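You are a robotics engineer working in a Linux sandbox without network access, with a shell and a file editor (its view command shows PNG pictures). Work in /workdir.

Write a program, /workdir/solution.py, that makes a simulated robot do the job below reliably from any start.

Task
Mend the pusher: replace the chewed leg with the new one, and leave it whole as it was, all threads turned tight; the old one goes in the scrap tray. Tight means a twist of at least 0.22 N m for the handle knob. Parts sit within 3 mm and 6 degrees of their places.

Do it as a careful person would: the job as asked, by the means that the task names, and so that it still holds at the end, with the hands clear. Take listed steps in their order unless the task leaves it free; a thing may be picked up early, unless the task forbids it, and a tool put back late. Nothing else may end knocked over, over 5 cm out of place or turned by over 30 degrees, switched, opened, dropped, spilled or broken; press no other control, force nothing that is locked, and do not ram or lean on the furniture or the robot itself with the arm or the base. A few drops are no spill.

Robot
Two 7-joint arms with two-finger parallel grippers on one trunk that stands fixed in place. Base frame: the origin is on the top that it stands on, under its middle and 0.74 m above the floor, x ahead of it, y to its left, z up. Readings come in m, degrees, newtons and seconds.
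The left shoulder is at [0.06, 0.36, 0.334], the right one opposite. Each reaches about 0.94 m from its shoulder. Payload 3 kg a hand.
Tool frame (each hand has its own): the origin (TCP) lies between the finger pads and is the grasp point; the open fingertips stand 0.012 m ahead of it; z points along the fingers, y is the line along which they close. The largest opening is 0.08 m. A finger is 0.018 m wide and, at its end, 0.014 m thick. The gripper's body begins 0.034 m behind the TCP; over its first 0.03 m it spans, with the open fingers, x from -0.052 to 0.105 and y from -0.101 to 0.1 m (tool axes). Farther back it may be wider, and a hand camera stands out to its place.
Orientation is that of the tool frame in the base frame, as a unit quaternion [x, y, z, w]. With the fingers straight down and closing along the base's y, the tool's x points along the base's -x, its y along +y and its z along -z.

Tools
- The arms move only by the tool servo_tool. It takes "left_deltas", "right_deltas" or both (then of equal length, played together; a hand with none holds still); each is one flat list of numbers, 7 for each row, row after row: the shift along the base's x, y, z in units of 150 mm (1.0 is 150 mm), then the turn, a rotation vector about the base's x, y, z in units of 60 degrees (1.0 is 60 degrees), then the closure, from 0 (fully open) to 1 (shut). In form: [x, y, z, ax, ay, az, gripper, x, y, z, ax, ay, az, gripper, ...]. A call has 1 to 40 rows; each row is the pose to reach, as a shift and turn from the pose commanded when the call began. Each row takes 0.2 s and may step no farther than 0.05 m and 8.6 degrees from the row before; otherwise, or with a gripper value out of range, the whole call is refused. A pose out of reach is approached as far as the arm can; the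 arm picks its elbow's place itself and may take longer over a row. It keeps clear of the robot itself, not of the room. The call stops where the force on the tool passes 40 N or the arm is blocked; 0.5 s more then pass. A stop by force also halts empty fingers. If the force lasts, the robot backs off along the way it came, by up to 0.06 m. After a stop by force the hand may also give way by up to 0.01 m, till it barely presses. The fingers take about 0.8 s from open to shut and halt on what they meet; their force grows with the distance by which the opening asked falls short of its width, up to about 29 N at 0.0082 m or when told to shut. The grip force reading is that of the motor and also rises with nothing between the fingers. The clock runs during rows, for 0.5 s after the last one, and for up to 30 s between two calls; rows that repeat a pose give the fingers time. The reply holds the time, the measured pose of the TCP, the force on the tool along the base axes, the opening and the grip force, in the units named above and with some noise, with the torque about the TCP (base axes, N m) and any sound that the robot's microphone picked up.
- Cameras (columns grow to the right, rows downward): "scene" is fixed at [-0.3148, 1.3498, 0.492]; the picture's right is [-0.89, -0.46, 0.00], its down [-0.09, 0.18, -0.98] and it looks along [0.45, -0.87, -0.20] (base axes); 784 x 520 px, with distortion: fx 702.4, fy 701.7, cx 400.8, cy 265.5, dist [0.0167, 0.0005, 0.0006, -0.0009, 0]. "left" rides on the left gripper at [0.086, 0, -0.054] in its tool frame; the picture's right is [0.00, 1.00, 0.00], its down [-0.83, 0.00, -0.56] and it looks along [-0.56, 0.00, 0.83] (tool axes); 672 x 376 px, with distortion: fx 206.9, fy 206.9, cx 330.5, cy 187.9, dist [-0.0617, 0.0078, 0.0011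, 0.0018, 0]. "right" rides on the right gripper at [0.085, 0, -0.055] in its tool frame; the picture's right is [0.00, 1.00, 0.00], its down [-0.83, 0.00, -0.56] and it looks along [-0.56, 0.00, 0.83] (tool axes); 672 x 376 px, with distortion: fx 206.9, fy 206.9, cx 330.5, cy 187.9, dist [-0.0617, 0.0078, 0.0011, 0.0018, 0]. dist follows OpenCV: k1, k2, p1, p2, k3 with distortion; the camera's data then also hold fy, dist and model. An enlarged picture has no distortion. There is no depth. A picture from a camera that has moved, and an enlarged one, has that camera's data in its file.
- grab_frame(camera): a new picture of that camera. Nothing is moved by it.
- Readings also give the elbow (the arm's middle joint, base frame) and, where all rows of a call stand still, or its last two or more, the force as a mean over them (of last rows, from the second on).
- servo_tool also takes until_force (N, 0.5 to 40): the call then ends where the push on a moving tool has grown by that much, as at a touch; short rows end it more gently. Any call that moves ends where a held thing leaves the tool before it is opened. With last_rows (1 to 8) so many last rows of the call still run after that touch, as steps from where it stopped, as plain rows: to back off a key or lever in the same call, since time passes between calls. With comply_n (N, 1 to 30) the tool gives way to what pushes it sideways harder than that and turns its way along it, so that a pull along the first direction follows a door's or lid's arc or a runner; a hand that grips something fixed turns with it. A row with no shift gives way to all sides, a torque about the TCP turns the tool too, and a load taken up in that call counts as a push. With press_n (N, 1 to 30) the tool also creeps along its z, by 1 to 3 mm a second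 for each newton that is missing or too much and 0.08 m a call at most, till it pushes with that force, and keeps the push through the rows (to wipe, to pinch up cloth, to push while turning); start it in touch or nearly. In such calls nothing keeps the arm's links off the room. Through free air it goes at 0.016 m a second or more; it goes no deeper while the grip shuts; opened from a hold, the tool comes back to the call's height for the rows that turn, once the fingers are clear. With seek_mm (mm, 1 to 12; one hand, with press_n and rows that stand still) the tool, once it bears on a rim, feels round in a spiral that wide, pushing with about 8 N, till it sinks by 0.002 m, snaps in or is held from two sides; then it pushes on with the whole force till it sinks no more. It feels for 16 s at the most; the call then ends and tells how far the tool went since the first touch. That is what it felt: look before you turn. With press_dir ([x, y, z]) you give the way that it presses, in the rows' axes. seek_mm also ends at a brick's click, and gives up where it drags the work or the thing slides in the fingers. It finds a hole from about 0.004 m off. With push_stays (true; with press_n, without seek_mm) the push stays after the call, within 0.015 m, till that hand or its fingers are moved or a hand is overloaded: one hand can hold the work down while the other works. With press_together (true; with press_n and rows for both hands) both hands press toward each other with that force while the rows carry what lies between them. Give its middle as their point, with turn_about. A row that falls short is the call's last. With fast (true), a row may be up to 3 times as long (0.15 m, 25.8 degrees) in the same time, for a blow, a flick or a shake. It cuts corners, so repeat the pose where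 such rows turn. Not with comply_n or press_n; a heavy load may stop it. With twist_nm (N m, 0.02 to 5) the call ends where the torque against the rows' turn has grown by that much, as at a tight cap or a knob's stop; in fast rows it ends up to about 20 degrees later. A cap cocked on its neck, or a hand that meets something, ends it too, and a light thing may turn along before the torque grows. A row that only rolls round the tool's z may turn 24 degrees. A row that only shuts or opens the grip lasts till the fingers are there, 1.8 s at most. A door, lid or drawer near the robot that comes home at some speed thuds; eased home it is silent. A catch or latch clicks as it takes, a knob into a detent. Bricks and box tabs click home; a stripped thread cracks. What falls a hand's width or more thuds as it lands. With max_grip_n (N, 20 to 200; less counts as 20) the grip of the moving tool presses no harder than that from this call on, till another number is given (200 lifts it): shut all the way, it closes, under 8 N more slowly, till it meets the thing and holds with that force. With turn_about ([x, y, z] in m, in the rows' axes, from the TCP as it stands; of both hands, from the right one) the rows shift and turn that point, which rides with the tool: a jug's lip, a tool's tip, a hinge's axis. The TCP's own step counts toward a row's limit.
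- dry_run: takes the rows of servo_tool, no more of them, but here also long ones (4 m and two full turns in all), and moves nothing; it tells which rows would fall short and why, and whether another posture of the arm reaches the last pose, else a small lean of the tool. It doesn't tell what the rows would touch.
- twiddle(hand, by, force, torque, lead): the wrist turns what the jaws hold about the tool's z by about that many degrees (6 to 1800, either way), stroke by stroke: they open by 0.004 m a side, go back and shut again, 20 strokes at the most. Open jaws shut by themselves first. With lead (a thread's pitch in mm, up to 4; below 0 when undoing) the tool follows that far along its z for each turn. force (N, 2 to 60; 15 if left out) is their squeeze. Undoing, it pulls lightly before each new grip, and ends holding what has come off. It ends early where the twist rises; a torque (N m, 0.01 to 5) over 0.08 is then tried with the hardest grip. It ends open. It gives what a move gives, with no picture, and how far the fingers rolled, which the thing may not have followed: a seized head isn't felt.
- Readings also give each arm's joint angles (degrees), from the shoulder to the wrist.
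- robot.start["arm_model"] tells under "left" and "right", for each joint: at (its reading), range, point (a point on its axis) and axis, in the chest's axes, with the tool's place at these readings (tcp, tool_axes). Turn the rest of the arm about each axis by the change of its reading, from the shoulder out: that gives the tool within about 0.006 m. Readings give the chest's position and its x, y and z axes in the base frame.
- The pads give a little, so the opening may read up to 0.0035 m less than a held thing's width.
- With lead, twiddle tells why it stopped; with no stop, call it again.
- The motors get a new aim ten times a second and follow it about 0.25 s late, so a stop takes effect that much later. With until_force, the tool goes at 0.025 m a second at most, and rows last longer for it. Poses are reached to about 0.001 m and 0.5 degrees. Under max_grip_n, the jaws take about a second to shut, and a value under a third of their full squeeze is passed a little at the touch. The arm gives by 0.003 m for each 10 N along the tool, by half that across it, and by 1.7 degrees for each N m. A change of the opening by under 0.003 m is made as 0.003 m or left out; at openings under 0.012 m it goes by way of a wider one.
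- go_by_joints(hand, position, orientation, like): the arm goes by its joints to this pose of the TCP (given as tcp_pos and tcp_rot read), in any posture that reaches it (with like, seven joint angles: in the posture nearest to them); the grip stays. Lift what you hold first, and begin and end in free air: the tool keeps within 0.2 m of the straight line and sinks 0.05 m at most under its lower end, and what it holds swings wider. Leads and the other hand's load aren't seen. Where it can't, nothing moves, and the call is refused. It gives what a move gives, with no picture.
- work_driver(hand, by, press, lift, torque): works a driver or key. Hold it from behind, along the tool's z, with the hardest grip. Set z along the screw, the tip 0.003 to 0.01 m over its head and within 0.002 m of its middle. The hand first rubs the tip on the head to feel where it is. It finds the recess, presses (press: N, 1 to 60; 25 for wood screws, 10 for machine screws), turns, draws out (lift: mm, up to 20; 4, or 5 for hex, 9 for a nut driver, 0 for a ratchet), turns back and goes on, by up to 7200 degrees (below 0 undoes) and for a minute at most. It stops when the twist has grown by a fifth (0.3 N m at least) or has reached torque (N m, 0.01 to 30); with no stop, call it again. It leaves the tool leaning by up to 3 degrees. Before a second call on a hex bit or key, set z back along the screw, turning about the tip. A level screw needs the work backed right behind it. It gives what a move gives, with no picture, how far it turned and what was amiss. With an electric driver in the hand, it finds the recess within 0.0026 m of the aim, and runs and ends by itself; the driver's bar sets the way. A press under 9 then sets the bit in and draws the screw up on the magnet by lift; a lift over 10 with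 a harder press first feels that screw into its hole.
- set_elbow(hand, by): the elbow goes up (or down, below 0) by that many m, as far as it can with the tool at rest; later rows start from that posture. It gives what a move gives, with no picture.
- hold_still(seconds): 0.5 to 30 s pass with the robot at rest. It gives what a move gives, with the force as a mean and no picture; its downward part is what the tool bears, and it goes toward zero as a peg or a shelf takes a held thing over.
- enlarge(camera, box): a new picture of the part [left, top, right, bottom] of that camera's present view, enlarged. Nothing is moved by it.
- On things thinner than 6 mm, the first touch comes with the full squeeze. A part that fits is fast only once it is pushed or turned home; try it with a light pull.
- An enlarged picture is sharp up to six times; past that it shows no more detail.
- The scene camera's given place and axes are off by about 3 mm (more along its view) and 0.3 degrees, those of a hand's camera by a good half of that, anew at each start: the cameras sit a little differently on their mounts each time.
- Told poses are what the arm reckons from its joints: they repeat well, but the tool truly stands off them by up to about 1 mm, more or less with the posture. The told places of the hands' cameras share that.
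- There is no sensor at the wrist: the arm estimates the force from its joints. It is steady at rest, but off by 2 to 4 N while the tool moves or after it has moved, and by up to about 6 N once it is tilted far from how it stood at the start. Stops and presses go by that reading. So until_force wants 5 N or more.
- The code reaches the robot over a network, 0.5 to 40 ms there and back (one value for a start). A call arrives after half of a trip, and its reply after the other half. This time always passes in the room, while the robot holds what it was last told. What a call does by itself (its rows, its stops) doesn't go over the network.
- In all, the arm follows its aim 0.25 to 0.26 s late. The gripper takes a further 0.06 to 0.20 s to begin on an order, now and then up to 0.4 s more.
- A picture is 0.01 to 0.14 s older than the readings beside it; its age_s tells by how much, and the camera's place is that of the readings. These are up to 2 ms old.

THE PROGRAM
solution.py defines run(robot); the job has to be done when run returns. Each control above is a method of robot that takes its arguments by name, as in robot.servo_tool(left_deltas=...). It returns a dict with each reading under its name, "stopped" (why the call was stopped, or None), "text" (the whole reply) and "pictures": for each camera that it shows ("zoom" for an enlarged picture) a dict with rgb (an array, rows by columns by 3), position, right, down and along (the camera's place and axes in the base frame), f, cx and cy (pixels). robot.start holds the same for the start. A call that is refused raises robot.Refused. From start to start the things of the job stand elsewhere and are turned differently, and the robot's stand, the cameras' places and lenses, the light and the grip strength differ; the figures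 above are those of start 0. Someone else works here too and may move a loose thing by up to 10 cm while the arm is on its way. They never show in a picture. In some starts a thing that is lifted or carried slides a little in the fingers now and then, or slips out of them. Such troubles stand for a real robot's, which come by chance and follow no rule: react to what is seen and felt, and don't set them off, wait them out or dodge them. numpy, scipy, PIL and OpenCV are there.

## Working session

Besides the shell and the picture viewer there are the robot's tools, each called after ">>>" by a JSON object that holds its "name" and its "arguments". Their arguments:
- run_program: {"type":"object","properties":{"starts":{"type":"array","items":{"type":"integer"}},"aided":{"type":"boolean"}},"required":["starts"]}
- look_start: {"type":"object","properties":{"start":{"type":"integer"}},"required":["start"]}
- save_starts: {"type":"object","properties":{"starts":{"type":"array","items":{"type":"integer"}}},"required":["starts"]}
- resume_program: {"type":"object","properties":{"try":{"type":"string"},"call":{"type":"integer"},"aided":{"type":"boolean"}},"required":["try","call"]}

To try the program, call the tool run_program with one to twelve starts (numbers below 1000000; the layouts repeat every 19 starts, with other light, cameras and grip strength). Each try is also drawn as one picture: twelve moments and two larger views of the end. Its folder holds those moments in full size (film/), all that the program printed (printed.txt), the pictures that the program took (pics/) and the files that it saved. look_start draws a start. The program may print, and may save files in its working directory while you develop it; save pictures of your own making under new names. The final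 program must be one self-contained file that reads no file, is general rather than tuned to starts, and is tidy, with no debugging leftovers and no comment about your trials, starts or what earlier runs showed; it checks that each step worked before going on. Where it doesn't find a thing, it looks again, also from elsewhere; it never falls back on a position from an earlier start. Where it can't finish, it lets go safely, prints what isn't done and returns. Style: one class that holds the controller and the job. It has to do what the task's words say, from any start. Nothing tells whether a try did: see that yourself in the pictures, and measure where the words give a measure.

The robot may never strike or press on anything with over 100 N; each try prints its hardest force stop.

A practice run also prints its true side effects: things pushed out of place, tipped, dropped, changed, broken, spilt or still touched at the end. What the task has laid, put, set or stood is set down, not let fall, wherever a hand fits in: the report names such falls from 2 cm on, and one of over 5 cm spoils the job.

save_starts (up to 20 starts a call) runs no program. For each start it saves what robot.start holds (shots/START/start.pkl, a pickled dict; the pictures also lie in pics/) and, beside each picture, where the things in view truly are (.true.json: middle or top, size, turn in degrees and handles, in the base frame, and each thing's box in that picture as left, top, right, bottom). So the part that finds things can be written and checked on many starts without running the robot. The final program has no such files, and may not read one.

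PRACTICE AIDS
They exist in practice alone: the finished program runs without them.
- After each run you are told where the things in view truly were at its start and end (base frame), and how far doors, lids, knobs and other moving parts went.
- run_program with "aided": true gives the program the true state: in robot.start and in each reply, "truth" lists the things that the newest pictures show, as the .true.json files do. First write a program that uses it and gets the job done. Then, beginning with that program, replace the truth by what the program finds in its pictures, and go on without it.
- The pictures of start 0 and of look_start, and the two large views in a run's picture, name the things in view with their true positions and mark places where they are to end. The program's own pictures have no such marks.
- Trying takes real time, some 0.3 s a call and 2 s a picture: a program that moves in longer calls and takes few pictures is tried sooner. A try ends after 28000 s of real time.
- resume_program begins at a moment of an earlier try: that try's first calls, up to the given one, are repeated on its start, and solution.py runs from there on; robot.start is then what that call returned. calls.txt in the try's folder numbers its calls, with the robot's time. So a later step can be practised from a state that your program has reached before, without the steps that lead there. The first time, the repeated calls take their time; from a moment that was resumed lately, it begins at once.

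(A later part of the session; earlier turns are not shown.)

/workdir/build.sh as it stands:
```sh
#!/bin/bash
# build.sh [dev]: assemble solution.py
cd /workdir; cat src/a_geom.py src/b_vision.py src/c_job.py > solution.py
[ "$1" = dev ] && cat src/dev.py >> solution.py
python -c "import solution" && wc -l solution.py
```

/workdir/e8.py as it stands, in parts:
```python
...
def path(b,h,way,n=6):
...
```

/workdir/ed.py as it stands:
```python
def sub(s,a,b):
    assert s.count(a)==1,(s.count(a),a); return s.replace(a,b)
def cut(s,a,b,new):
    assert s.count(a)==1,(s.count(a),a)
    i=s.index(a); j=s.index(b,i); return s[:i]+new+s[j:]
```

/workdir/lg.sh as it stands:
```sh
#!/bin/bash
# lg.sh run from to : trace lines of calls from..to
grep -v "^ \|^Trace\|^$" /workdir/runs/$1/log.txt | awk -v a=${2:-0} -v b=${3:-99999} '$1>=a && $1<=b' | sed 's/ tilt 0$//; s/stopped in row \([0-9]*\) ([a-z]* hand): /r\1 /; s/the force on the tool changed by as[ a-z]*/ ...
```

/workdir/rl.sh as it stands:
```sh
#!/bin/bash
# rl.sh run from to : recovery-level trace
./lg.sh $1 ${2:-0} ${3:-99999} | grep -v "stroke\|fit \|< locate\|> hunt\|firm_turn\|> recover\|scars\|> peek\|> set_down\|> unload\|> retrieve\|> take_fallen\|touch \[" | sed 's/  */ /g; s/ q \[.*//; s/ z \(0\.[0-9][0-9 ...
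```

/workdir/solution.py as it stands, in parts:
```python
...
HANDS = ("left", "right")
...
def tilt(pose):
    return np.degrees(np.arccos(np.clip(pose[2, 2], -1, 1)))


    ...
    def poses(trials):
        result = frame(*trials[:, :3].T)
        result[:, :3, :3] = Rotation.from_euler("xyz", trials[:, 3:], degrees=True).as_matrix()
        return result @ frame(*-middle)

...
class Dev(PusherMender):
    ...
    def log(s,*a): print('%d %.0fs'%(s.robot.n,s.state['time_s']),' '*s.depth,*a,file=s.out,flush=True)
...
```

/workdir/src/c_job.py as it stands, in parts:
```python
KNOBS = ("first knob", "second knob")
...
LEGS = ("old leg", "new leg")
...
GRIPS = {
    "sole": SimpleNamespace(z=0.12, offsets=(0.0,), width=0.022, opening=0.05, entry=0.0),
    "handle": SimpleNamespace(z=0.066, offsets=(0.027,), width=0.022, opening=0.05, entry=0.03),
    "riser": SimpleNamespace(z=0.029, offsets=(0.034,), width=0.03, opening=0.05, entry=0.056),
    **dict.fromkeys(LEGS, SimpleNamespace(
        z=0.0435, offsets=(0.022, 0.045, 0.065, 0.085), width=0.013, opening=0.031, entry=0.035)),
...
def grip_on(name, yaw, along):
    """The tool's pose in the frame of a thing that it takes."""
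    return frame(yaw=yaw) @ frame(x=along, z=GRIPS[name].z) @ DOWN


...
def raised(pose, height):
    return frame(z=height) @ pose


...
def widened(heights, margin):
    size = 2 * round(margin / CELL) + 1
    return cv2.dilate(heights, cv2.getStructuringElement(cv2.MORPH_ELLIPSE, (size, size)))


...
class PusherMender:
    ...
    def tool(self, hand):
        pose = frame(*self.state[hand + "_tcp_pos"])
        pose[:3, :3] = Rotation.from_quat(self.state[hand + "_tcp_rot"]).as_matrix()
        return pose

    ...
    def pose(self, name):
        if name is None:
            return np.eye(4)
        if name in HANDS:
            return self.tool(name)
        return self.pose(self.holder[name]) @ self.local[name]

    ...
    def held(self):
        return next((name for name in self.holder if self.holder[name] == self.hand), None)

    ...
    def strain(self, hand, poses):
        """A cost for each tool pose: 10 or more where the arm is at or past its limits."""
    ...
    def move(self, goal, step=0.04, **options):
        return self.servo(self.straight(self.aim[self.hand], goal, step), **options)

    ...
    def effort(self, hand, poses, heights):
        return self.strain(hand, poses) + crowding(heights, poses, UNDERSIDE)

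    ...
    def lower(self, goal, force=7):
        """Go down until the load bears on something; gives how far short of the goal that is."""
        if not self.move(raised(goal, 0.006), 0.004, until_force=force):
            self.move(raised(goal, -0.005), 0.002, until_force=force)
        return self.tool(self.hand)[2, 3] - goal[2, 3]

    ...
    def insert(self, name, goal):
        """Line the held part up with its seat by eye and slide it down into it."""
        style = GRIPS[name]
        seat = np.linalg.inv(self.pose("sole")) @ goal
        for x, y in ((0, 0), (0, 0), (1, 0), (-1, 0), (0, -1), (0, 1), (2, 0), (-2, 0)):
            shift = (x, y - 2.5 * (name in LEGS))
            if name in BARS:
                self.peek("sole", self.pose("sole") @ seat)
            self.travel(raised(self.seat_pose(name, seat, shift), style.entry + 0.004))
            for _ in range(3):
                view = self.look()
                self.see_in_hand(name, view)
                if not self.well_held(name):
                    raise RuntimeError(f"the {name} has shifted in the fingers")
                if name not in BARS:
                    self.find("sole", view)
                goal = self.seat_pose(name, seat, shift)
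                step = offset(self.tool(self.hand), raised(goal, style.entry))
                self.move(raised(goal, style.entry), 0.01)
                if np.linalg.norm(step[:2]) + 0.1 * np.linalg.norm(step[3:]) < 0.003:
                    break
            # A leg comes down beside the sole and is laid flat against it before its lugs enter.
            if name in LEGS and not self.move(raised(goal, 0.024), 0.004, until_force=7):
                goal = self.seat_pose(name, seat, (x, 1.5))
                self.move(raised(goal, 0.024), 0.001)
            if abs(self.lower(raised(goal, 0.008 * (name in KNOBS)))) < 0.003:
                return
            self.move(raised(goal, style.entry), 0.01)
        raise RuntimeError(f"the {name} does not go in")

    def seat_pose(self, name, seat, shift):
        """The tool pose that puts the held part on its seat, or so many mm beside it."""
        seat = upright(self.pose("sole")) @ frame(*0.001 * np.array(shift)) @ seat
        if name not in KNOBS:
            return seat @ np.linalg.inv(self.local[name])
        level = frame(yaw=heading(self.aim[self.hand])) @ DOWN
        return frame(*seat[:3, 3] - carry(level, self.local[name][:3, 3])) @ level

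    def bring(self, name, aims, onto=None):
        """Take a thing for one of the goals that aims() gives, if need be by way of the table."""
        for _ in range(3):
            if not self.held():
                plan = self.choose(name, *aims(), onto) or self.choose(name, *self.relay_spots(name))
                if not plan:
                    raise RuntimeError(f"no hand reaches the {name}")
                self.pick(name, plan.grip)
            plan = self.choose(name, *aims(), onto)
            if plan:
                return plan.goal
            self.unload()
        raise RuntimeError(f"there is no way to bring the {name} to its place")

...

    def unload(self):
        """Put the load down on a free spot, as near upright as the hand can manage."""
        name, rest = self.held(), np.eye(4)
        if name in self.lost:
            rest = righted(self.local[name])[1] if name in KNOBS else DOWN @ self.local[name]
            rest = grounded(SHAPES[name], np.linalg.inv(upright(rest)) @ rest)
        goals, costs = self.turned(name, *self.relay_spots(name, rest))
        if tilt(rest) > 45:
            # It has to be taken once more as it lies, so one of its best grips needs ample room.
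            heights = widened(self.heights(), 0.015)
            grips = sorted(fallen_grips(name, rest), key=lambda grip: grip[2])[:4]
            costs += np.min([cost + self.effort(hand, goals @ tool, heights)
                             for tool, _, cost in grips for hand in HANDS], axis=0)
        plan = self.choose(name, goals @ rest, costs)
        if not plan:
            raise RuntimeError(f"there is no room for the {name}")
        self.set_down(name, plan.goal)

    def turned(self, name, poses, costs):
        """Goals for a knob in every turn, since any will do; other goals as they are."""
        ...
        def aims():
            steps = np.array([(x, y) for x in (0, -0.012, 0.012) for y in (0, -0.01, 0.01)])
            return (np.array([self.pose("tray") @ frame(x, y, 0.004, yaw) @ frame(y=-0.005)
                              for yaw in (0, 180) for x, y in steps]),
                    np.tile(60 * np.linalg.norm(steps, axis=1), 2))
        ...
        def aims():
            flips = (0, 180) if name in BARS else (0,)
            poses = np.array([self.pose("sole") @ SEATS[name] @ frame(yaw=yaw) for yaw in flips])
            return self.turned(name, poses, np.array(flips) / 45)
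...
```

```bash
cd /workdir && W=150 ./lg.sh 040_start1 676 710 | sed 's/  */ /g' ; echo; W=150 ./lg.sh 040_start15 370 404 | sed 's/  */ /g'
```

```text
677 926s < close_in handle None gap 0.0218 40.1 z 0.0666 q [ 80 50 -15 84 16 48 56]
679 927s fit handle/right n1 sup 0.92 d -0.3 0.0 -0.1 | -0.1 0.9 -0.1 err 0.3 0.4 1.0 -0.7
680 927s < choose handle sole right cost 0.1 goal [0.272 0.128] -118
680 927s > insert handle r
680 927s > peek sole r
683 931s fit handle/right n1 sup 0.92 d 0.1 -0.1 0.0 | 0.0 -0.4 -0.0 err 0.3 0.5 0.4 -0.2
683 931s fit sole/None n1 sup 0.42 d 0.0 -0.6 -0.7 | 0.0 0.0 0.0 err -0.6 0.2 -0.7 0.0
686 933s fit handle/right n1 sup 0.92 d -0.1 -0.2 -0.5 | 0.1 0.1 -0.1 err 0.7 -0.4 -0.1 0.1
688 934s stop: r5 touch [0.2594 0.1047 0.1417] F [0.8, -0.8, -0.2] Tz 0.11
688 935s < lower 0.0208 gap 0.0218 40.3 z 0.1417 q [ 78 11 -11 136 4 33 1]
689 936s > peek sole r
692 938s fit handle/right n1 sup 0.92 d -0.1 0.2 0.6 | -0.0 0.1 0.1 err 0.3 0.2 0.5 -0.2
692 938s fit sole/None n1 sup 0.46 d -0.6 -0.2 -0.3 | -0.0 0.0 0.0 err -1.2 0.1 -1.0 0.0
695 940s fit handle/right n1 sup 0.92 d 0.2 -0.1 -1.0 | -0.0 -0.3 -0.1 err 0.3 0.6 -0.1 0.1 tilt 1
697 940s stop: r4 touch [0.259 0.1056 0.1435] F [-1.2, -0.6, -1.4] Tz 0.19
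697 942s < lower 0.0223 gap 0.0218 39.6 z 0.1435 q [ 76 11 -9 136 3 34 2]
698 942s > peek sole r
701 944s fit handle/right n1 sup 0.92 d -0.0 0.0 1.0 | 0.0 0.1 0.1 err 0.5 -0.1 1.1 -0.3
701 944s fit sole/None n1 sup 0.41 d 0.4 -0.1 -0.1 | -0.0 0.0 -0.1 err -0.8 -0.1 -1.1 -0.1
704 946s fit handle/right n1 sup 0.92 d 0.5 0.0 -1.1 | -0.0 -0.2 -0.0 err 0.1 0.3 -0.7 0.1
707 949s stop: r6 touch [0.2592 0.1045 0.1207] F [-1.6, -0.9, 2.4] Tz 0.23
707 950s < lower -0.0006 gap 0.0218 39.8 z 0.1207 q [ 74 14 -7 136 3 30 2]
710 952s fit sole/None n1 sup 0.80 d 0.6 0.5 0.6 | -0.0 -0.0 0.2 err -0.2 0.5 -0.5 0.1
710 952s fit handle/sole n1 sup 0.94 d -0.3 0.1 0.6 | 0.0 1.0 -0.1 err 1.5 0.2 0.7 0.1
710 952s > assemble second knob r

372 541s < close_in handle None gap 0.0218 40.1 z 0.0667 q [ 52 44 6 94 -6 42 -54]
374 542s fit handle/right n1 sup 0.92 d 0.2 0.5 -0.3 | 0.1 0.1 0.2 err 0.0 0.1 0.6 0.3
375 542s < choose handle sole right cost 0.1 goal [0.276 0.149] -125
375 542s > insert handle r
375 542s > peek sole r
378 545s fit handle/right n1 sup 0.65 d -0.4 -0.4 0.2 | -0.0 -0.1 0.1 err -0.3 0.3 0.6 0.3
378 545s fit sole/None n1 sup 0.67 d -0.3 -0.2 -0.4 | -0.0 0.0 -0.3 err -1.5 -0.3 -0.9 0.0
381 548s fit handle/right n1 sup 0.92 d 0.1 -0.1 -0.5 | -0.2 0.7 -0.3 err -0.6 0.1 -0.1 -0.3
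383 549s stop: r4 touch [0.2607 0.1275 0.1432] F [-1.5, 1.4, 0.0] Tz 0.18
383 550s < lower 0.0223 gap 0.0218 40.2 z 0.1432 q [ 69 14 -2 132 0 35 12]
384 551s > peek sole r
387 553s fit handle/right n1 sup 0.67 d -0.3 -0.1 0.5 | 0.1 -0.7 0.2 err -0.8 0.1 0.5 0.1
387 553s fit sole/None n1 sup 0.65 d -0.3 -0.4 -0.1 | -0.0 0.0 -0.0 err -1.8 -0.7 -1.0 0.0
390 555s fit handle/right n1 sup 0.92 d 0.3 0.2 -0.6 | -0.1 0.6 -0.1 err 0.0 0.6 -0.6 -0.2
392 556s stop: r4 touch [0.2601 0.1283 0.1418] F [0.2, 3.0, 1.8] Tz 0.06
392 557s < lower 0.0209 gap 0.0218 40.1 z 0.1418 q [ 68 14 0 132 0 35 13]
393 558s > peek sole r
396 560s fit handle/right n1 sup 0.77 d -0.2 -0.2 0.5 | 0.2 -0.4 0.1 err -0.9 -0.1 0.2 0.1
396 560s fit sole/None n1 sup 0.61 d 0.0 0.4 0.3 | 0.0 -0.0 0.0 err -1.0 0.3 -0.7 0.0
399 562s fit handle/right n1 sup 0.90 d 0.0 0.3 -0.8 | -0.2 0.3 -0.2 err -0.1 -0.0 0.2 -0.1
402 564s stop: r6 touch [0.26 0.1271 0.1209] F [-2.3, 0.8, 2.8] Tz 0.05
402 566s < lower -0.0002 gap 0.0218 40.0 z 0.1209 q [ 66 17 2 132 -1 31 13]
```

```bash
cd /workdir && W=150 ./lg.sh 040_start4 38 70 | sed 's/  */ /g; s/ q \[.*//' ; echo; W=150 ./lg.sh 040_start5 505 556 | sed 's/  */ /g; s/ q \[.*//'; echo;  W=150 ./lg.sh 040_start10 318 345 | sed 's/  */ /g; s/ q \[.*//'
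```

```text
40 80s fit sole/None n1 sup 0.71 d -0.5 3.4 -0.8 | -0.0 0.0 0.2 err 0.1 2.2 -1.4 0.2
40 80s < scars 0.2334
40 80s < scars 0.0024
40 80s > make_room r
41 80s < choose sole right cost 1.9 goal [0.311 0.082] -9
41 80s > pick sole r
44 89s fit sole/None n1 sup 0.88 d -0.3 0.0 0.7 | 0.1 -0.1 -0.0 err -0.6 1.3 0.1 0.2
47 94s < close_in sole None gap 0.0219 29.1 z 0.1202
49 94s fit sole/right n1 sup 0.94 d 0.5 0.6 1.7 | -0.0 0.1 0.2 err -1.5 1.4 1.8 0.2
50 94s < choose sole right cost 1.6 goal [0.311 0.082] -9
50 94s > set_down sole r
53 100s stop: r3 touch [0.3099 0.0819 0.1341] F [-1.3, -1.0, 0.3] Tz -0.3
53 101s < lower 0.0158 gap 0.0216 29.4 z 0.1341
53 101s SETBACK the sole did not come to stand
53 101s > recover r
55 103s > unload r
56 103s < choose sole right cost 0.1 goal [0.3 0.08] -9
56 103s > set_down sole r
59 106s stop: r9 touch [0.301 0.0799 0.1343] F [1.0, 0.0, -5.5] Tz 0.12
59 108s < lower 0.0158 gap 0.0216 29.3 z 0.1343
61 110s > retrieve sole r
61 110s > hunt sole r
70 121s fit new leg/None n2 sup 0.99 d -0.7 0.5 1.0 | -0.0 0.1 0.1 err -0.5 -1.8 -2.0 0.5
70 121s fit sole/None n3 sup 0.70 d -16.8 0.9 -0.2 | 0.2 -0.2 -0.1 err 0.2 1.4 -0.4 0.1
70 121s > make_room r
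70 121s > take_off first knob r
70 121s > unscrew first knob r

505 740s < choose first knob sole right cost 0.7 goal [0.41 0.137] 93
505 740s > pick first knob r
508 743s fit first knob/None n3 sup 0.93 d -0.3 1.1 0.3 | -0.0 -0.0 1.4 err -1.3 0.2 -0.2 -0.2
511 747s < close_in first knob None gap 0.0333 32.0 z 0.0262
513 748s fit first knob/right n3 sup 0.88 d 0.0 -0.2 -0.2 | 0.1 0.0 0.7 err -0.5 -0.1 0.4 0.3
514 748s < choose first knob sole right cost 0.6 goal [0.41 0.137] 95
514 748s > insert first knob r
517 752s fit first knob/right n3 sup 0.88 d -0.4 0.6 0.3 | 0.0 -0.0 -1.2 err -0.8 -0.1 0.7 -1.0
517 752s fit sole/None n1 sup 0.30 d 0.5 -0.4 0.4 | 0.0 -0.0 -0.2 err 0.2 -0.5 -0.6 -0.5
517 752s fit sole/None n3 sup 0.30 d 0.5 -0.4 0.4 | 0.0 -0.0 -0.2 err 0.2 -0.5 -0.6 -0.5
517 752s SETBACK the sole is out of sight
517 752s > recover r
519 754s > unload r
520 754s < choose first knob right cost 0.6 goal [ 0.36 -0.06] 94
520 754s > set_down first knob r
524 759s stop: r5 touch [ 0.3604 -0.0599 0.0263] F [-0.6, 0.0, 1.5] Tz -0.03
524 761s < lower 0.0004 gap 0.0333 32.5 z 0.0263
526 762s > retrieve sole r
526 762s > hunt sole r
535 776s fit first knob/None n3 sup 0.96 d -0.1 -0.3 -0.4 | -0.0 0.0 3.8 err -1.2 -0.2 -0.9 2.7
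535 776s fit sole/None n3 sup 0.75 d 0.2 -0.0 -0.2 | 0.1 0.0 0.2 err -0.1 -0.1 -1.3 -0.1
535 776s > assemble first knob r
536 776s < choose first knob sole right cost 0.6 goal [0.41 0.138] 98
536 776s > pick first knob r
539 782s fit first knob/None n3 sup 0.91 d 0.2 0.4 0.7 | 0.0 -0.0 -2.9 err -0.9 0.2 -0.2 -0.2
542 786s < close_in first knob None gap 0.0322 31.9 z 0.0261
544 787s fit first knob/right n3 sup 0.82 d -0.9 0.2 0.2 | -0.0 0.0 5.5 err -0.7 -0.1 0.4 4.4
545 787s < choose first knob sole right cost 0.6 goal [0.41 0.138] 100
545 787s > insert first knob r
548 790s fit first knob/right n3 sup 0.87 d 0.3 0.2 -0.0 | 0.1 -0.0 -2.0 err -1.2 0.4 0.7 2.3
548 790s fit sole/None n1 sup 0.47 d -0.7 0.1 -0.2 | -0.0 -0.0 -0.0 err -0.8 -0.0 -1.4 -0.2
551 792s stop: r5 touch [0.4108 0.1384 0.0976] F [-1.5, 1.4, -0.5] Tz 0.09
551 794s < lower -0.0002 gap 0.0322 32.0 z 0.0976
553 795s > tighten first knob r

319 480s < close_in new leg None gap 0.0126 38.7 z 0.0443
321 481s fit new leg/right n1 sup 0.73 d 0.1 0.2 -0.4 | 0.1 0.2 0.1 err 0.3 -0.1 0.7 0.4
322 481s < choose new leg sole right cost 0.1 goal [0.208 0.081] -114
322 481s > insert new leg r
325 486s fit new leg/right n1 sup 0.66 d -0.8 0.5 -1.2 | -0.1 1.8 -0.1 err 0.8 0.5 3.0 -0.4 tilt 4
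325 486s fit sole/None n1 sup 0.65 d 0.6 0.5 -0.6 | -0.0 0.0 -0.4 err 0.2 0.7 0.2 -0.2
327 487s fit new leg/right n1 sup 0.60 d -0.5 0.2 0.2 | -0.0 0.0 -0.0 err 0.2 0.7 2.5 -0.4 tilt 2
327 487s fit sole/None n1 sup 0.68 d -0.6 0.0 0.2 | 0.0 -0.0 0.0 err -0.3 0.7 0.4 -0.2
329 488s stop: r3 touch [0.2145 0.1029 0.068 ] F [0.8, 0.2, -1.7] Tz -0.03
330 489s stop: r3 touch [0.2144 0.1033 0.0657] F [0.4, 0.4, -2.4] Tz 0.06
330 490s < lower 0.0215 gap 0.0126 39.4 z 0.0657
334 492s fit new leg/right n1 sup 0.59 d 1.1 -0.3 0.4 | 0.1 -1.1 0.1 err 0.2 0.1 2.6 -0.2 tilt 1
334 492s fit sole/None n1 sup 0.72 d 0.3 0.2 -0.2 | 0.0 0.0 -0.0 err -0.0 0.8 0.2 -0.2
339 497s stop: r5 touch [0.2185 0.1012 0.0467] F [1.1, -0.2, -1.0] Tz 0.09
339 499s < lower 0.0024 gap 0.0126 39.9 z 0.0467
342 501s fit sole/None n1 sup 0.85 d -0.1 1.7 0.0 | 0.0 -0.0 0.0 err -0.2 0.3 0.2 -0.2
342 501s fit new leg/sole n1 sup 0.92 d 0.4 -0.2 -1.1 | 0.0 -0.4 -0.0 err -0.1 0.1 -0.9 -0.2
342 501s > assemble riser r
343 501s < choose riser sole right cost 1.2 goal [0.23 0.071] -114
343 501s > pick riser r
```

```bash
cd /workdir && cat > tmp/ed41.py <<'EOF'
import sys; sys.path.insert(0,'/workdir')
from ed import *
s=open('src/c_job.py').read()
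s=cut(s,'''            # A leg comes down beside''','''            if abs(self.lower(raised(goal, 0.008''','''            if name in LEGS:
                # It comes down beside the sole and is laid flat against it before its lugs enter.
                self.move(raised(goal, 0.023), 0.004, until_force=7)
                goal = self.seat_pose(name, seat, (x, 1.5))
                self.move(raised(goal, (self.tool(self.hand) - goal)[2, 3] + 0.001), 0.001)
''')
s=sub(s,'''                return plan.goal
            self.unload()
''','''                return plan.goal
            self.unload(aims()[0])
''')
s=sub(s,'''    def unload(self):
        """Put the load down on a free spot, as near upright as the hand can manage."""''','''    def unload(self, ends=None):
        """Put the load down as near upright as may be, where it is easy to take on to one of ends."""''')
s=sub(s,'''        if tilt(rest) > 45:
            # It has to be taken once more as it lies, so one of its best grips needs ample room.
            heights = widened(self.heights(), 0.015)
''','''        heights = widened(self.heights(), 0.015)
        if tilt(rest) > 45:
''')
s=sub(s,'''                             for tool, _, cost in grips for hand in HANDS], axis=0)
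''','''                             for tool, _, cost in grips for hand in HANDS], axis=0)
        elif ends is not None:
            grips = [grip_on(name, yaw, GRIPS[name].offsets[0]) for yaw in (0, 180)]
            for hand in HANDS:
                costs += np.min([self.effort(hand, goals @ grip, heights)
                                 + self.strain(hand, ends @ grip).min() for grip in grips], axis=0).clip(0, 8)
''')
open('src/c_job.py','w').write(s)
EOF
python tmp/ed41.py && ./build.sh dev
cat > tmp/e16.py <<'EOF'

class Exp(Dev):
    """drops of legs (always) and of knobs right over their studs"""
    plan=None; rng=None; done=()
    def take(s,name,local):
        super().take(name,local); s.plan=None
        if s.rng is None: s.rng=np.random.default_rng(int(abs(s.pose('sole')[0,3])*1e6))
        key=(name,s.task[:3])
        if key not in s.done and name!='sole':
            s.done+=(key,)
            if name in LEGS: s.plan=[int(s.rng.choice([1,1,1,2])),s.rng.random(),0.03*s.rng.random()]
            elif name in KNOBS and s.rng.random()<0.3: s.plan=[0,1,0] if s.task[:3]=='tak' else [1,1,0]
    def attempt(s,task,*a): s.task=task; return super().attempt(task,*a)
    def servo(s,poses,openings=None,**o):
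        if s.plan and s.held() and not o and len(poses)>1:
            s.plan[0]-=1
            if s.plan[0]<0:
                name=s.held(); k=len(poses)-1 if len(poses)<8 and poses[-1][2,3]>poses[0][2,3] else min(int(s.plan[1]**1.5*len(poses)),len(poses)-1); up=s.plan[2]; s.plan=None
                P=poses[:k+1]; nx=[p for p in poses[k+1:k+3] if p[2,3]>P[-1][2,3]-0.001]; P=P+nx+[(P+nx)[-1]]*2
                P=[raised(p,up*min(1,(i+1)/4)) for i,p in enumerate(P)]
                w=s.width; s.width=0
                Dev.servo(s,P,[0]*k+[w+0.008]*(len(P)-k)); s.width=w
                s.log('DROP',name,'z %.0f'%((P[k]@s.local[name])[2,3]*1000))
                return Dev.servo(s,P[-1:],[0])
        return Dev.servo(s,poses,openings,**o)
MENDER=Exp
EOF
cat tmp/e16.py >> solution.py; python -c "import solution"
```

```text
1828 solution.py
```

>>> {"name": "run_program", "arguments": {"starts": [39,40,41,43,44,45,46,49], "aided": true}}

```text
start 39: the program ran to its end; ended at 1332 s after 847 calls; force stops 0; side effects: none; picture: runs/041_start39/film.png
truly, at the start (base frame, m): pusher sole middle [0.229, 0.21, 0.039], turned -91.0 degrees; leg middle [0.013, -0.114, 0.022], turned 10.0 degrees; leg middle [0.246, 0.209, 0.022], turned 89.0 degrees; riser middle [0.229, 0.21, 0.041], turned -91.0 degrees; pusher handle middle [0.229, 0.21, 0.092], turned -91.0 degrees; handle knob middle [0.231, 0.307, 0.076], turned -91.0 degrees; handle knob middle [0.226, 0.111, 0.076], turned -91.0 degrees; chewed leg middle [0.211, 0.21, 0.022], turned -91.0 degrees; scrap top [0.312, -0.176, 0.004], turned -98.0 degrees; pusher leaflet middle [0.51, 0.029, 0.133], turned -90.0 degrees; clamp knob middle [0.35, 0.527, 0.013], turned -90.0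 degrees; clamp knob middle [0.35, 0.452, 0.013], turned -70.0 degrees; spacer middle [0.345, 0.595, 0.014], turned -90.0 degrees; scrap tray middle [0.312, -0.176, 0.015], turned -98.0 degrees; spacer middle [0.345, 0.655, 0.014], turned -90.0 degrees; feather middle [0.259, 0.516, 0.008], turned -93.0 degrees
truly, at the end (base frame, m): pusher sole middle [0.229, 0.208, 0.039], turned -91.0 degrees; leg middle [0.211, 0.209, 0.022], turned -91.0 degrees; leg middle [0.246, 0.208, 0.022], turned 89.0 degrees; riser middle [0.229, 0.209, 0.041], turned -91.0 degrees; pusher handle middle [0.228, 0.209, 0.092], turned -91.0 degrees; handle knob middle [0.23, 0.307, 0.076], turned 153.0 degrees; handle knob middle [0.226, 0.111, 0.076], turned 128.0 degrees; chewed leg middle [0.31, -0.178, 0.026], turned -98.0 degrees; scrap top [0.312, -0.177, 0.004], turned -98.0 degrees; feather board leaflet middle [0.544, 0.82, 0.133], turned -90.0 degrees; spacer middle [0.345, 0.655, 0.014], turned -90.0 degrees; feather middle [0.258, 0.655, 0.008], turned -88.0 degrees; feather middle [0.259, 0.609, 0.008], turned -92.0 degrees; spacer middle [0.345, 0.595, 0.014], turned -90.0 degrees
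Trying to put the old leg in the scrap tray: the old leg slipped out of the fingers
Trying to put the old leg in the scrap tray: the fingers landed on the old leg
The pusher is mended.

start 40: the program ran to its end; ended at 1310 s after 820 calls; force stops 0; side effects: none; picture: runs/041_start40/film.png
truly, at the start (base frame, m): pusher sole middle [0.226, 0.037, 0.039], turned -34.0 degrees; leg middle [0.219, -0.221, 0.022], turned -13.0 degrees; leg middle [0.236, 0.052, 0.022], turned 146.0 degrees; pusher handle middle [0.226, 0.037, 0.092], turned -34.0 degrees; handle knob middle [0.146, 0.092, 0.076], turned -34.0 degrees; handle knob middle [0.308, -0.018, 0.076], turned -34.0 degrees; chewed leg middle [0.216, 0.023, 0.022], turned -34.0 degrees; scrap top [0.405, -0.17, 0.004], turned -90.0 degrees; pusher leaflet middle [0.571, 0.06, 0.133], turned -89.0 degrees; clamp knob middle [0.4, 0.402, 0.013], turned -70.0 degrees; scrap tray middle [0.405, -0.17, 0.015], turned -90.0 degrees; clamp knob middle [0.4, 0.477, 0.013], turned -90.0 degrees; feather middle [0.308, 0.418, 0.008], turned -90.0 degrees; feather middle [0.309, 0.466, 0.008], turned -93.0 degrees
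truly, at the end (base frame, m): pusher sole middle [0.227, 0.037, 0.039], turned -29.0 degrees; leg middle [0.218, 0.021, 0.022], turned -29.0 degrees; leg middle [0.236, 0.053, 0.022], turned 150.0 degrees; riser middle [0.227, 0.037, 0.041], turned -29.0 degrees; pusher handle middle [0.227, 0.037, 0.092], turned -29.0 degrees; handle knob middle [0.372, 0.402, 0.016], turned -87.0 degrees; handle knob middle [0.313, -0.011, 0.076], turned 37.0 degrees; chewed leg middle [0.403, -0.172, 0.026], turned -90.0 degrees; scrap top [0.405, -0.17, 0.004], turned -90.0 degrees; feather middle [0.308, 0.605, 0.008], turned -88.0 degrees; feather middle [0.226, 0.607, 0.008], turned -93.0 degrees; feather board leaflet middle [0.594, 0.77, 0.133], turned -90.0 degrees; spacer middle [0.395, 0.605, 0.014], turned -90.0 degrees
Trying to take the second knob off: the second knob is not on the pusher
Trying to take the second knob off: the second knob is not on the pusher
Trying to put the old leg in the scrap tray: the old leg slipped out of the fingers
Trying to fit the new leg: the new leg slipped out of the fingers
Trying to fit the first knob: the first knob slipped out of the fingers
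Trying to fit the first knob: the first knob is nowhere to be seen
Trying to fit the first knob: the first knob is nowhere to be seen
Trying to fit the first knob: the first knob is nowhere to be seen
Trying to fit the first knob: the first knob is nowhere to be seen
Trying to fit the first knob: the first knob is nowhere to be seen
Trying to fit the first knob: the first knob is nowhere to be seen
Trying to fit the first knob: the first knob is nowhere to be seen
Not done: fit the first knob, put the pusher back in its place

start 41: the program ran to its end; ended at 1095 s after 751 calls; force stops 0; side effects: none; picture: runs/041_start41/film.png
truly, at the start (base frame, m): pusher sole middle [0.172, -0.029, 0.039], turned -106.0 degrees; leg middle [0.358, -0.132, 0.022], turned -83.0 degrees; leg middle [0.189, -0.034, 0.022], turned 74.0 degrees; riser middle [0.172, -0.029, 0.041], turned -106.0 degrees; pusher handle middle [0.172, -0.029, 0.092], turned -106.0 degrees; handle knob middle [0.199, 0.064, 0.076], turned -106.0 degrees; handle knob middle [0.144, -0.124, 0.076], turned -106.0 degrees; chewed leg middle [0.155, -0.024, 0.022], turned -106.0 degrees; scrap top [0.406, 0.144, 0.004], turned 54.0 degrees; pusher leaflet middle [0.634, 0.05, 0.133], turned -90.0 degrees; scrap tray middle [0.406, 0.144, 0.015], turned 54.0 degrees; clamp knob middle [0.45, 0.402, 0.013], turned -70.0 degrees
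truly, at the end (base frame, m): pusher sole middle [0.194, -0.038, 0.039], turned -100.0 degrees; leg middle [0.176, -0.035, 0.022], turned -101.0 degrees; leg middle [0.212, -0.041, 0.022], turned 79.0 degrees; riser middle [0.194, -0.039, 0.041], turned -100.0 degrees; pusher handle middle [0.194, -0.039, 0.092], turned -100.0 degrees; handle knob middle [0.211, 0.058, 0.076], turned 178.0 degrees; handle knob middle [0.176, -0.134, 0.076], turned 147.0 degrees; chewed leg middle [0.409, 0.143, 0.026], turned 53.0 degrees; scrap top [0.406, 0.144, 0.004], turned 54.0 degrees; feather middle [0.276, 0.607, 0.008], turned -93.0 degrees; feather middle [0.358, 0.605, 0.008], turned -88.0 degrees
Trying to put the old leg in the scrap tray: the old leg slipped out of the fingers
Trying to fit the new leg: the new leg slipped out of the fingers
The pusher is mended.

start 43: the program ran to its end; ended at 1190 s after 813 calls; force stops 0; side effects: none; picture: runs/041_start43/film.png
truly, at the start (base frame, m): pusher sole middle [0.317, 0.103, 0.039], turned -161.0 degrees; leg middle [0.17, -0.181, 0.022], turned -176.0 degrees; leg middle [0.323, 0.086, 0.022], turned 19.0 degrees; riser middle [0.317, 0.103, 0.041], turned -161.0 degrees; pusher handle middle [0.317, 0.103, 0.092], turned -161.0 degrees; handle knob middle [0.409, 0.135, 0.076], turned -161.0 degrees; handle knob middle [0.224, 0.071, 0.076], turned -161.0 degrees; chewed leg middle [0.312, 0.12, 0.022], turned -161.0 degrees; scrap top [0.455, -0.17, 0.004], turned -90.0 degrees; pusher leaflet middle [0.614, 0.093, 0.133], turned -89.0 degrees; clamp knob middle [0.45, 0.402, 0.013], turned -70.0 degrees; clamp knob middle [0.45, 0.477, 0.013], turned -90.0 degrees; scrap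 tray middle [0.455, -0.17, 0.015], turned -90.0 degrees; spacer middle [0.445, 0.545, 0.014], turned -90.0 degrees; feather middle [0.358, 0.418, 0.008], turned -90.0 degrees; feather middle [0.359, 0.466, 0.008], turned -93.0 degrees
truly, at the end (base frame, m): pusher sole middle [0.32, 0.109, 0.039], turned -155.0 degrees; leg middle [0.312, 0.125, 0.022], turned -155.0 degrees; leg middle [0.328, 0.092, 0.022], turned 25.0 degrees; riser middle [0.321, 0.108, 0.041], turned -155.0 degrees; pusher handle middle [0.321, 0.108, 0.092], turned -155.0 degrees; handle knob middle [0.408, 0.15, 0.076], turned -167.0 degrees; handle knob middle [0.231, 0.066, 0.076], turned -147.0 degrees; chewed leg middle [0.456, -0.169, 0.026], turned -90.0 degrees; scrap top [0.455, -0.17, 0.004], turned -90.0 degrees; feather middle [0.276, 0.607, 0.008], turned -93.0 degrees; feather middle [0.358, 0.605, 0.008], turned -88.0 degrees
Trying to take the first knob off: the first knob slipped out of the fingers
Trying to take the second knob off: the second knob slipped out of the fingers
Trying to put the old leg in the scrap tray: the old leg slipped out of the fingers
Trying to fit the new leg: the new leg slipped out of the fingers
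Trying to fit the first knob: the first knob slipped out of the fingers
The pusher is mended.

start 44: the program ran to its end; ended at 925 s after 511 calls; force stops 0; side effects: none; picture: runs/041_start44/film.png
truly, at the start (base frame, m): pusher sole middle [0.425, 0.211, 0.039], turned -120.0 degrees; leg middle [0.307, -0.243, 0.022], turned -87.0 degrees; leg middle [0.44, 0.203, 0.022], turned 60.0 degrees; riser middle [0.425, 0.211, 0.041], turned -120.0 degrees; pusher handle middle [0.425, 0.211, 0.092], turned -120.0 degrees; handle knob middle [0.473, 0.296, 0.076], turned -120.0 degrees; handle knob middle [0.376, 0.126, 0.076], turned -120.0 degrees; chewed leg middle [0.41, 0.22, 0.022], turned -120.0 degrees; scrap top [0.455, -0.12, 0.004], turned -90.0 degrees; pusher leaflet middle [0.624, 0.095, 0.133], turned -89.0 degrees; clamp knob middle [0.45, 0.452, 0.013], turned -70.0 degrees; clamp knob middle [0.45, 0.527, 0.013], turned -90.0 degrees; feather middle [0.358, 0.468, 0.008], turned -90.0 degrees; feather middle [0.359, 0.516, 0.008], turned -93.0 degrees; scrap tray middle [0.455, -0.12, 0.015], turned -90.0 degrees; spacer middle [0.445, 0.595, 0.014], turned -90.0 degrees
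truly, at the end (base frame, m): pusher sole middle [0.426, 0.21, 0.039], turned -114.0 degrees; leg middle [0.389, 0.218, 0.012], turned -114.0 degrees; leg middle [0.442, 0.203, 0.022], turned 66.0 degrees; riser middle [0.345, 0.211, 0.013], turned -114.0 degrees; pusher handle middle [0.22, 0.121, 0.038], turned -114.0 degrees; handle knob middle [0.299, 0.021, 0.013], turned 135.0 degrees; handle knob middle [0.275, 0.095, 0.013], turned 165.0 degrees; chewed leg middle [0.479, -0.133, 0.026], turned -94.0 degrees; scrap top [0.455, -0.12, 0.004], turned -90.0 degrees; feather middle [0.276, 0.657, 0.008], turned -93.0 degrees; feather middle [0.358, 0.655, 0.008], turned -88.0 degrees; feather middle [0.275, 0.609, 0.008], turned -90.0 degrees; feather middle [0.359, 0.609, 0.008], turned -92.0 degrees; spacer middle [0.445, 0.655, 0.014], turned -90.0 degrees
Trying to take the first knob off: the first knob slipped out of the fingers
Trying to put the old leg in the scrap tray: the old leg slipped out of the fingers
Trying to fit the new leg: the new leg slipped out of the fingers
Trying to fit the new leg: no hand reaches the new leg
Trying to fit the new leg: no hand reaches the new leg
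Trying to fit the new leg: no hand reaches the new leg
Trying to fit the new leg: no hand reaches the new leg
Trying to fit the new leg: no hand reaches the new leg
Trying to fit the new leg: no hand reaches the new leg
Trying to fit the new leg: no hand reaches the new leg
Not done: fit the new leg, fit the riser, fit the handle, fit the second knob, fit the first knob, put the pusher back in its place

start 45: the program ran to its end; ended at 834 s after 456 calls; force stops 0; side effects: none; picture: runs/041_start45/film.png
truly, at the start (base frame, m): pusher sole middle [0.243, -0.064, 0.039], turned -124.0 degrees; leg middle [0.368, -0.287, 0.022], turned -142.0 degrees; leg middle [0.257, -0.074, 0.022], turned 56.0 degrees; riser middle [0.243, -0.064, 0.041], turned -124.0 degrees; pusher handle middle [0.243, -0.064, 0.092], turned -124.0 degrees; handle knob middle [0.297, 0.016, 0.076], turned -124.0 degrees; handle knob middle [0.187, -0.145, 0.076], turned -124.0 degrees; chewed leg middle [0.228, -0.054, 0.022], turned -124.0 degrees; scrap top [0.452, -0.008, 0.004], turned 88.0 degrees; pusher leaflet middle [0.624, 0.04, 0.133], turned -89.0 degrees; scrap tray middle [0.452, -0.008, 0.015], turned 88.0 degrees; clamp knob middle [0.45, 0.402, 0.013], turned -70.0 degrees
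truly, at the end (base frame, m): pusher sole middle [0.243, -0.059, 0.039], turned -122.0 degrees; leg middle [0.368, -0.287, 0.022], turned -142.0 degrees; leg middle [0.258, -0.068, 0.022], turned 58.0 degrees; riser middle [0.299, -0.241, 0.013], turned -152.0 degrees; pusher handle middle [0.44, 0.238, 0.038], turned -137.0 degrees; handle knob middle [0.321, 0.12, 0.013], turned 129.0 degrees; handle knob middle [0.34, -0.161, 0.013], turned 133.0 degrees; chewed leg middle [0.158, -0.021, 0.012], turned -122.0 degrees; scrap top [0.452, -0.008, 0.004], turned 88.0 degrees; feather middle [0.276, 0.607, 0.008], turned -93.0 degrees; feather middle [0.358, 0.605, 0.008], turned -88.0 degrees
Trying to put the old leg in the scrap tray: the old leg slipped out of the fingers
Trying to put the old leg in the scrap tray: the fingers landed on the old leg
Trying to put the old leg in the scrap tray: the fingers landed on the old leg
Trying to put the old leg in the scrap tray: the fingers landed on the old leg
Trying to put the old leg in the scrap tray: the fingers landed on the old leg
Trying to put the old leg in the scrap tray: the fingers landed on the old leg
Trying to put the old leg in the scrap tray: the fingers landed on the old leg
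Trying to put the old leg in the scrap tray: the fingers landed on the old leg
Not done: put the old leg in the scrap tray, fit the new leg, fit the riser, fit the handle, fit the second knob, fit the first knob, put the pusher back in its place

start 46: the program ran to its end; ended at 1998 s after 1148 calls; force stops 0; side effects: fb knob tipped; fb knob was pushed out of place; picture: runs/041_start46/film.png
truly, at the start (base frame, m): pusher sole middle [0.336, 0.096, 0.039], turned -52.0 degrees; leg middle [0.35, 0.107, 0.022], turned 128.0 degrees; riser middle [0.336, 0.096, 0.041], turned -52.0 degrees; pusher handle middle [0.336, 0.096, 0.092], turned -52.0 degrees; handle knob middle [0.275, 0.172, 0.076], turned -52.0 degrees; handle knob middle [0.397, 0.019, 0.076], turned -52.0 degrees; chewed leg middle [0.322, 0.085, 0.022], turned -52.0 degrees; scrap top [0.405, -0.22, 0.004], turned -90.0 degrees; pusher leaflet middle [0.566, 0.002, 0.133], turned -88.0 degrees; scrap tray middle [0.405, -0.22, 0.015], turned -90.0 degrees; clamp knob middle [0.4, 0.352, 0.013], turned -70.0 degrees; clamp knob middle [0.4, 0.427, 0.013], turned -90.0 degrees; spacer middle [0.395, 0.495, 0.014], turned -90.0 degrees; feather middle [0.308, 0.368, 0.008], turned -90.0 degrees; spacer middle [0.395, 0.555, 0.014], turned -90.0 degrees; feather middle [0.309, 0.416, 0.008], turned -93.0 degrees
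truly, at the end (base frame, m): pusher sole middle [0.343, 0.103, 0.039], turned -46.0 degrees; leg middle [0.33, 0.091, 0.022], turned -46.0 degrees; leg middle [0.356, 0.116, 0.022], turned 134.0 degrees; riser middle [0.342, 0.104, 0.041], turned -45.0 degrees; pusher handle middle [0.343, 0.104, 0.092], turned -46.0 degrees; handle knob middle [0.275, 0.173, 0.076], turned -31.0 degrees; handle knob middle [0.412, 0.033, 0.076], turned 23.0 degrees; chewed leg middle [0.373, -0.225, 0.026], turned -97.0 degrees; scrap top [0.375, -0.226, 0.004], turned -98.0 degrees; feather board leaflet middle [0.594, 0.72, 0.133], turned -90.0 degrees
Trying to put the old leg in the scrap tray: the old leg slipped out of the fingers
Trying to put the old leg in the scrap tray: no hand reaches the old leg
Trying to put the old leg in the scrap tray: the fingers landed on the old leg
Trying to fit the new leg: the new leg slipped out of the fingers
Trying to fit the new leg: the fingers missed the new leg
Trying to fit the new leg: no hand reaches the new leg
Trying to fit the new leg: no hand reaches the new leg
Trying to fit the new leg: the right hand was stopped: None
Trying to fit the new leg: the fingers missed the new leg
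Trying to fit the new leg: the fingers landed on the new leg
Trying to fit the first knob: the first knob slipped out of the fingers
The pusher is mended.

start 49: the program ran to its end; ended at 1465 s after 931 calls; force stops 0; side effects: none; picture: runs/041_start49/film.png
truly, at the start (base frame, m): pusher sole middle [0.217, 0.07, 0.039], turned -164.0 degrees; leg middle [0.23, -0.182, 0.022], turned -37.0 degrees; leg middle [0.222, 0.053, 0.022], turned 16.0 degrees; riser middle [0.217, 0.07, 0.041], turned -164.0 degrees; pusher handle middle [0.217, 0.07, 0.092], turned -164.0 degrees; handle knob middle [0.311, 0.096, 0.076], turned -164.0 degrees; handle knob middle [0.122, 0.043, 0.076], turned -164.0 degrees; chewed leg middle [0.213, 0.087, 0.022], turned -164.0 degrees; scrap top [0.405, -0.17, 0.004], turned -90.0 degrees; pusher leaflet middle [0.568, 0.023, 0.133], turned -92.0 degrees; scrap tray middle [0.405, -0.17, 0.015], turned -90.0 degrees; clamp knob middle [0.4, 0.402, 0.013], turned -70.0 degrees; clamp knob middle [0.4, 0.477, 0.013], turned -90.0 degrees; feather middle [0.308, 0.418, 0.008], turned -90.0 degrees; spacer middle [0.395, 0.545, 0.014], turned -90.0 degrees; feather middle [0.309, 0.466, 0.008], turned -93.0 degrees
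truly, at the end (base frame, m): pusher sole middle [0.216, 0.069, 0.039], turned -164.0 degrees; leg middle [0.212, 0.087, 0.022], turned -164.0 degrees; leg middle [0.221, 0.053, 0.022], turned 16.0 degrees; riser middle [0.217, 0.069, 0.041], turned -164.0 degrees; pusher handle middle [0.217, 0.07, 0.092], turned -165.0 degrees; handle knob middle [0.311, 0.097, 0.076], turned 43.0 degrees; handle knob middle [0.121, 0.043, 0.076], turned 131.0 degrees; chewed leg middle [0.383, -0.172, 0.026], turned 87.0 degrees; scrap top [0.383, -0.171, 0.004], turned -93.0 degrees; feather middle [0.308, 0.605, 0.008], turned -88.0 degrees; feather middle [0.226, 0.607, 0.008], turned -93.0 degrees; feather board leaflet middle [0.594, 0.77, 0.133], turned -90.0 degrees; spacer middle [0.395, 0.605, 0.014], turned -90.0 degrees
Trying to take the first knob off: the first knob slipped out of the fingers
Trying to put the old leg in the scrap tray: the old leg slipped out of the fingers
Trying to fit the new leg: the new leg slipped out of the fingers
Trying to fit the new leg: the fingers landed on the new leg
Trying to fit the new leg: the fingers landed on the new leg
Trying to fit the new leg: the fingers landed on the new leg
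Trying to fit the second knob: the second knob slipped out of the fingers
The pusher is mended.
```

```bash
cd /workdir && for s in 45 44; do echo "== $s"; a=$(grep -m1 "DROP.*leg" runs/041_start$s/log.txt | cut -d' ' -f1); ./rl.sh 041_start$s $a | head -42; done
```

```text
== 45
299 444s DROP old leg z 68
300 446s SETBACK the old leg slipped out of the fingers
312 460s located old leg True at [ 8. -55. 11.] yaw -1 tilt 90 err -0.3 -0.8 1.4 -0.5 tilt 90
312 460s < settled old leg 0.0
312 460s > drag old leg l
328 499s located old leg True at [ 9. -93. 11.] yaw -1 tilt 90 err -0.4 -0.9 1.2 -0.2 tilt 90
328 499s < settled old leg 0.0
335 530s SETBACK the fingers landed on the old leg
349 556s located old leg True at [ 9. -93. 12.] yaw -1 tilt 90 err -0.4 -0.6 0.9 -0.1 tilt 90
349 556s < settled old leg 0.0
356 587s SETBACK the fingers landed on the old leg
370 614s located old leg True at [ 9. -93. 12.] yaw -1 tilt 90 err -0.5 -0.6 0.9 -0.1 tilt 90
370 614s < settled old leg 0.0
376 638s SETBACK the fingers landed on the old leg
387 652s located old leg True at [ 10. -93. 12.] yaw -0 tilt 90 err -0.6 -0.6 0.9 -0.0 tilt 90
387 652s < settled old leg 0.0
394 683s SETBACK the fingers landed on the old leg
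407 708s located old leg True at [ 10. -93. 12.] yaw -0 tilt 90 err -0.3 -0.7 1.0 -0.0 tilt 90
407 708s < settled old leg 0.0
413 731s SETBACK the fingers landed on the old leg
424 745s located old leg True at [ 11. -92. 12.] yaw -0 tilt 90 err -0.3 -0.6 0.9 -0.1 tilt 90
424 745s < settled old leg 0.0
431 776s SETBACK the fingers landed on the old leg
445 802s located old leg True at [ 11. -92. 12.] yaw -0 tilt 90 err -0.4 -0.6 1.1 -0.1 tilt 90
445 802s < settled old leg 0.0
451 826s SETBACK the fingers landed on the old leg
456 834s end cpu 160
== 44
327 506s DROP old leg z 53
328 507s SETBACK the old leg slipped out of the fingers
340 521s located old leg True at [290. 194. 25.] yaw 21 tilt 0 err 0.5 0.7 0.5 0.3
340 521s < settled old leg 1.0
340 521s > scrap old leg r
340 521s > assemble new leg r
343 536s < choose new leg sole left cost 3.0 goal [0.404 0.22 ] -115
343 536s > pick new leg l
349 547s < close_in new leg None gap 0.0125 42.4 z0.043
352 548s < choose new leg sole left cost 1.1 goal [0.404 0.22 ] -115
352 548s > insert new leg l
358 557s DROP new leg z 36
359 558s SETBACK the new leg slipped out of the fingers
374 582s located new leg True at [ 2. -52. 11.] yaw -5 tilt 90 err -0.7 -0.3 -0.5 -0.3 tilt 90
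374 582s < settled new leg 0.0
374 582s > drag new leg r
391 620s located new leg True at [ 40. -54. 12.] yaw -5 tilt 90 err -0.4 -0.5 -1.1 0.9 tilt 90
391 620s < settled new leg 0.0
391 620s > drag new leg r
407 657s located new leg True at [ 1. -64. 15.] yaw 176 tilt 97 err 1.8 2.8 -2.9 0.0 tilt 90
407 657s < settled new leg 0.0
407 657s > drag new leg r
423 695s located new leg True at [ 5. -47. 11.] yaw 177 tilt 90 err 1.3 -0.2 -1.7 0.1 tilt 90
423 695s < settled new leg 0.0
423 695s > drag new leg r
423 695s SETBACK no hand reaches the new leg
435 724s located new leg True at [ 5. -47. 11.] yaw 177 tilt 90 err 1.4 -0.0 -1.7 0.1 tilt 90
435 724s < settled new leg 0.0
435 724s > drag new leg r
435 724s SETBACK no hand reaches the new leg
445 750s located new leg True at [ 6. -47. 11.] yaw 177 tilt 90 err 1.1 -0.4 -1.8 -0.1 tilt 90
445 750s < settled new leg 0.0
445 750s > drag new leg r
461 786s located new leg True at [ 7. -37. 11.] yaw -180 tilt 90 err 0.8 -0.6 1.3 0.6 tilt 90
461 786s < settled new leg 0.0
461 786s > drag new leg r
461 786s SETBACK no hand reaches the new leg
474 821s located new leg True at [ 8. -40. 12.] yaw -1 tilt 90 err -0.4 -0.3 2.4 -0.5 tilt 90
474 821s < settled new leg 0.0
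474 821s > drag new leg l
474 821s SETBACK no hand reaches the new leg
484 846s located new leg True at [ 7. -39. 11.] yaw -1 tilt 90 err -0.4 -0.5 1.2 -0.4 tilt 90
```

```bash
cd /workdir && for s in 46; do echo "== $s"; a=$(grep -m1 "DROP.*leg" runs/041_start$s/log.txt | cut -d' ' -f1); ./rl.sh 041_start$s $a 850 | grep -v "choose\|> pick\|> assemble\|> scrap\|< lower\|settled" | head -90; done
```

```text
== 46
298 451s DROP old leg z 96
299 452s SETBACK the old leg slipped out of the fingers
311 466s located old leg True at [ 97. -33. 21.] yaw 16 tilt 68 err -0.8 1.0 -1.6 0.4 tilt 61
311 466s > drag old leg r
311 466s SETBACK no hand reaches the old leg
323 501s located old leg True at [ 97. -37. 30.] yaw -164 tilt 62 err 0.7 9.5 0.1 0.4 tilt 61
328 521s SETBACK the fingers landed on the old leg
339 536s located old leg True at [ 96. -39. 30.] yaw -166 tilt 71 err 0.5 10.2 0.4 0.1 tilt 67
339 536s > drag old leg l
355 575s located old leg True at [ 63. -52. 11.] yaw 13 tilt 93 err 1.0 0.7 0.8 0.1 tilt 90
361 598s < close_in old leg None gap 0.0427 28.2 z0.020
379 625s located old leg True at [-75. 287. 11.] yaw -32 tilt 90 err -0.5 0.2 -0.4 -0.0 tilt 90
385 648s < close_in old leg None gap 0.0427 27.8 z0.020
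387 651s > hand_over old leg l
417 713s located old leg True at [ 473. -222. 21.] yaw -87 tilt 0 err -0.1 -1.0 -0.8 -0.1
424 734s < close_in old leg None gap 0.0125 28.6 z0.043
448 765s < close_in new leg None gap 0.0125 28.1 z0.043
451 766s > insert new leg l
453 768s DROP new leg z 77
454 769s SETBACK the new leg slipped out of the fingers
466 785s located new leg True at [ 252. -221. 14.] yaw -42 tilt 124 err -1.1 -0.7 0.3 0.1 tilt 123
472 804s < close_in new leg None gap 0.0 21.6 z0.034
473 805s SETBACK the fingers missed the new leg
485 821s located new leg True at [ 255. -221. 12.] yaw -44 tilt 90 err -1.2 -0.1 0.8 0.3 tilt 90
485 821s > drag new leg l
501 856s located new leg True at [ 260. -222. 11.] yaw 136 tilt 90 err 1.1 0.7 -2.7 -0.5 tilt 90
501 856s > drag new leg l
501 856s SETBACK no hand reaches the new leg
514 888s located new leg True at [ 258. -225. 11.] yaw -44 tilt 90 err -0.2 0.9 -1.2 -0.1 tilt 90
514 888s > drag new leg r
533 930s located new leg True at [ 263. -223. 12.] yaw 137 tilt 90 err 1.2 0.6 -1.8 -0.5 tilt 90
533 930s > drag new leg l
533 930s SETBACK no hand reaches the new leg
547 965s located new leg True at [ 264. -224. 11.] yaw 137 tilt 90 err 0.2 0.9 -2.0 0.1 tilt 90
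547 965s > drag new leg r
554 990s SETBACK the right hand was stopped: None
567 1008s located new leg True at [ 237. -249. 11.] yaw -51 tilt 90 err -0.1 0.7 -0.8 -0.8 tilt 90
567 1008s > drag new leg r
585 1050s located new leg True at [ 229. -252. 17.] yaw -51 tilt 39 err -1.4 0.2 0.6 -0.5 tilt 41
594 1083s < close_in new leg None gap 0.0 22.0 z0.040
595 1084s SETBACK the fingers missed the new leg
610 1109s located new leg True at [ 224. -260. 12.] yaw -42 tilt 90 err -1.4 -0.1 1.1 -0.4 tilt 90
610 1109s > drag new leg l
626 1146s located new leg True at [ 217. -268. 18.] yaw -42 tilt 39 err -1.2 0.2 0.9 0.3 tilt 41
633 1173s SETBACK the fingers landed on the new leg
646 1196s located new leg True at [ 221. -263. 12.] yaw -39 tilt 90 err -1.2 -0.0 0.5 0.0 tilt 90
654 1224s < close_in new leg None gap 0.0427 27.5 z0.021
672 1248s located new leg True at [427. -88. 12.] yaw 66 tilt 90 err -0.2 0.5 -0.3 -0.0 tilt 90
679 1270s < close_in new leg None gap 0.0427 28.1 z0.020
681 1272s > hand_over new leg r
711 1333s located new leg True at [ 100. -268. 21.] yaw 64 tilt 0 err 1.0 1.1 -0.4 -0.1
718 1357s < close_in new leg None gap 0.0125 27.8 z0.043
721 1358s > insert new leg l
750 1397s < close_in riser None gap 0.0297 27.6 z0.028
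753 1398s > insert riser r
772 1420s < close_in handle None gap 0.0218 27.8 z0.066
775 1421s > insert handle r
794 1442s < close_in second knob None gap 0.0334 27.6 z0.026
797 1444s > insert second knob r
805 1452s > tighten second knob r
811 1458s < reach_knob second knob 0.0
```

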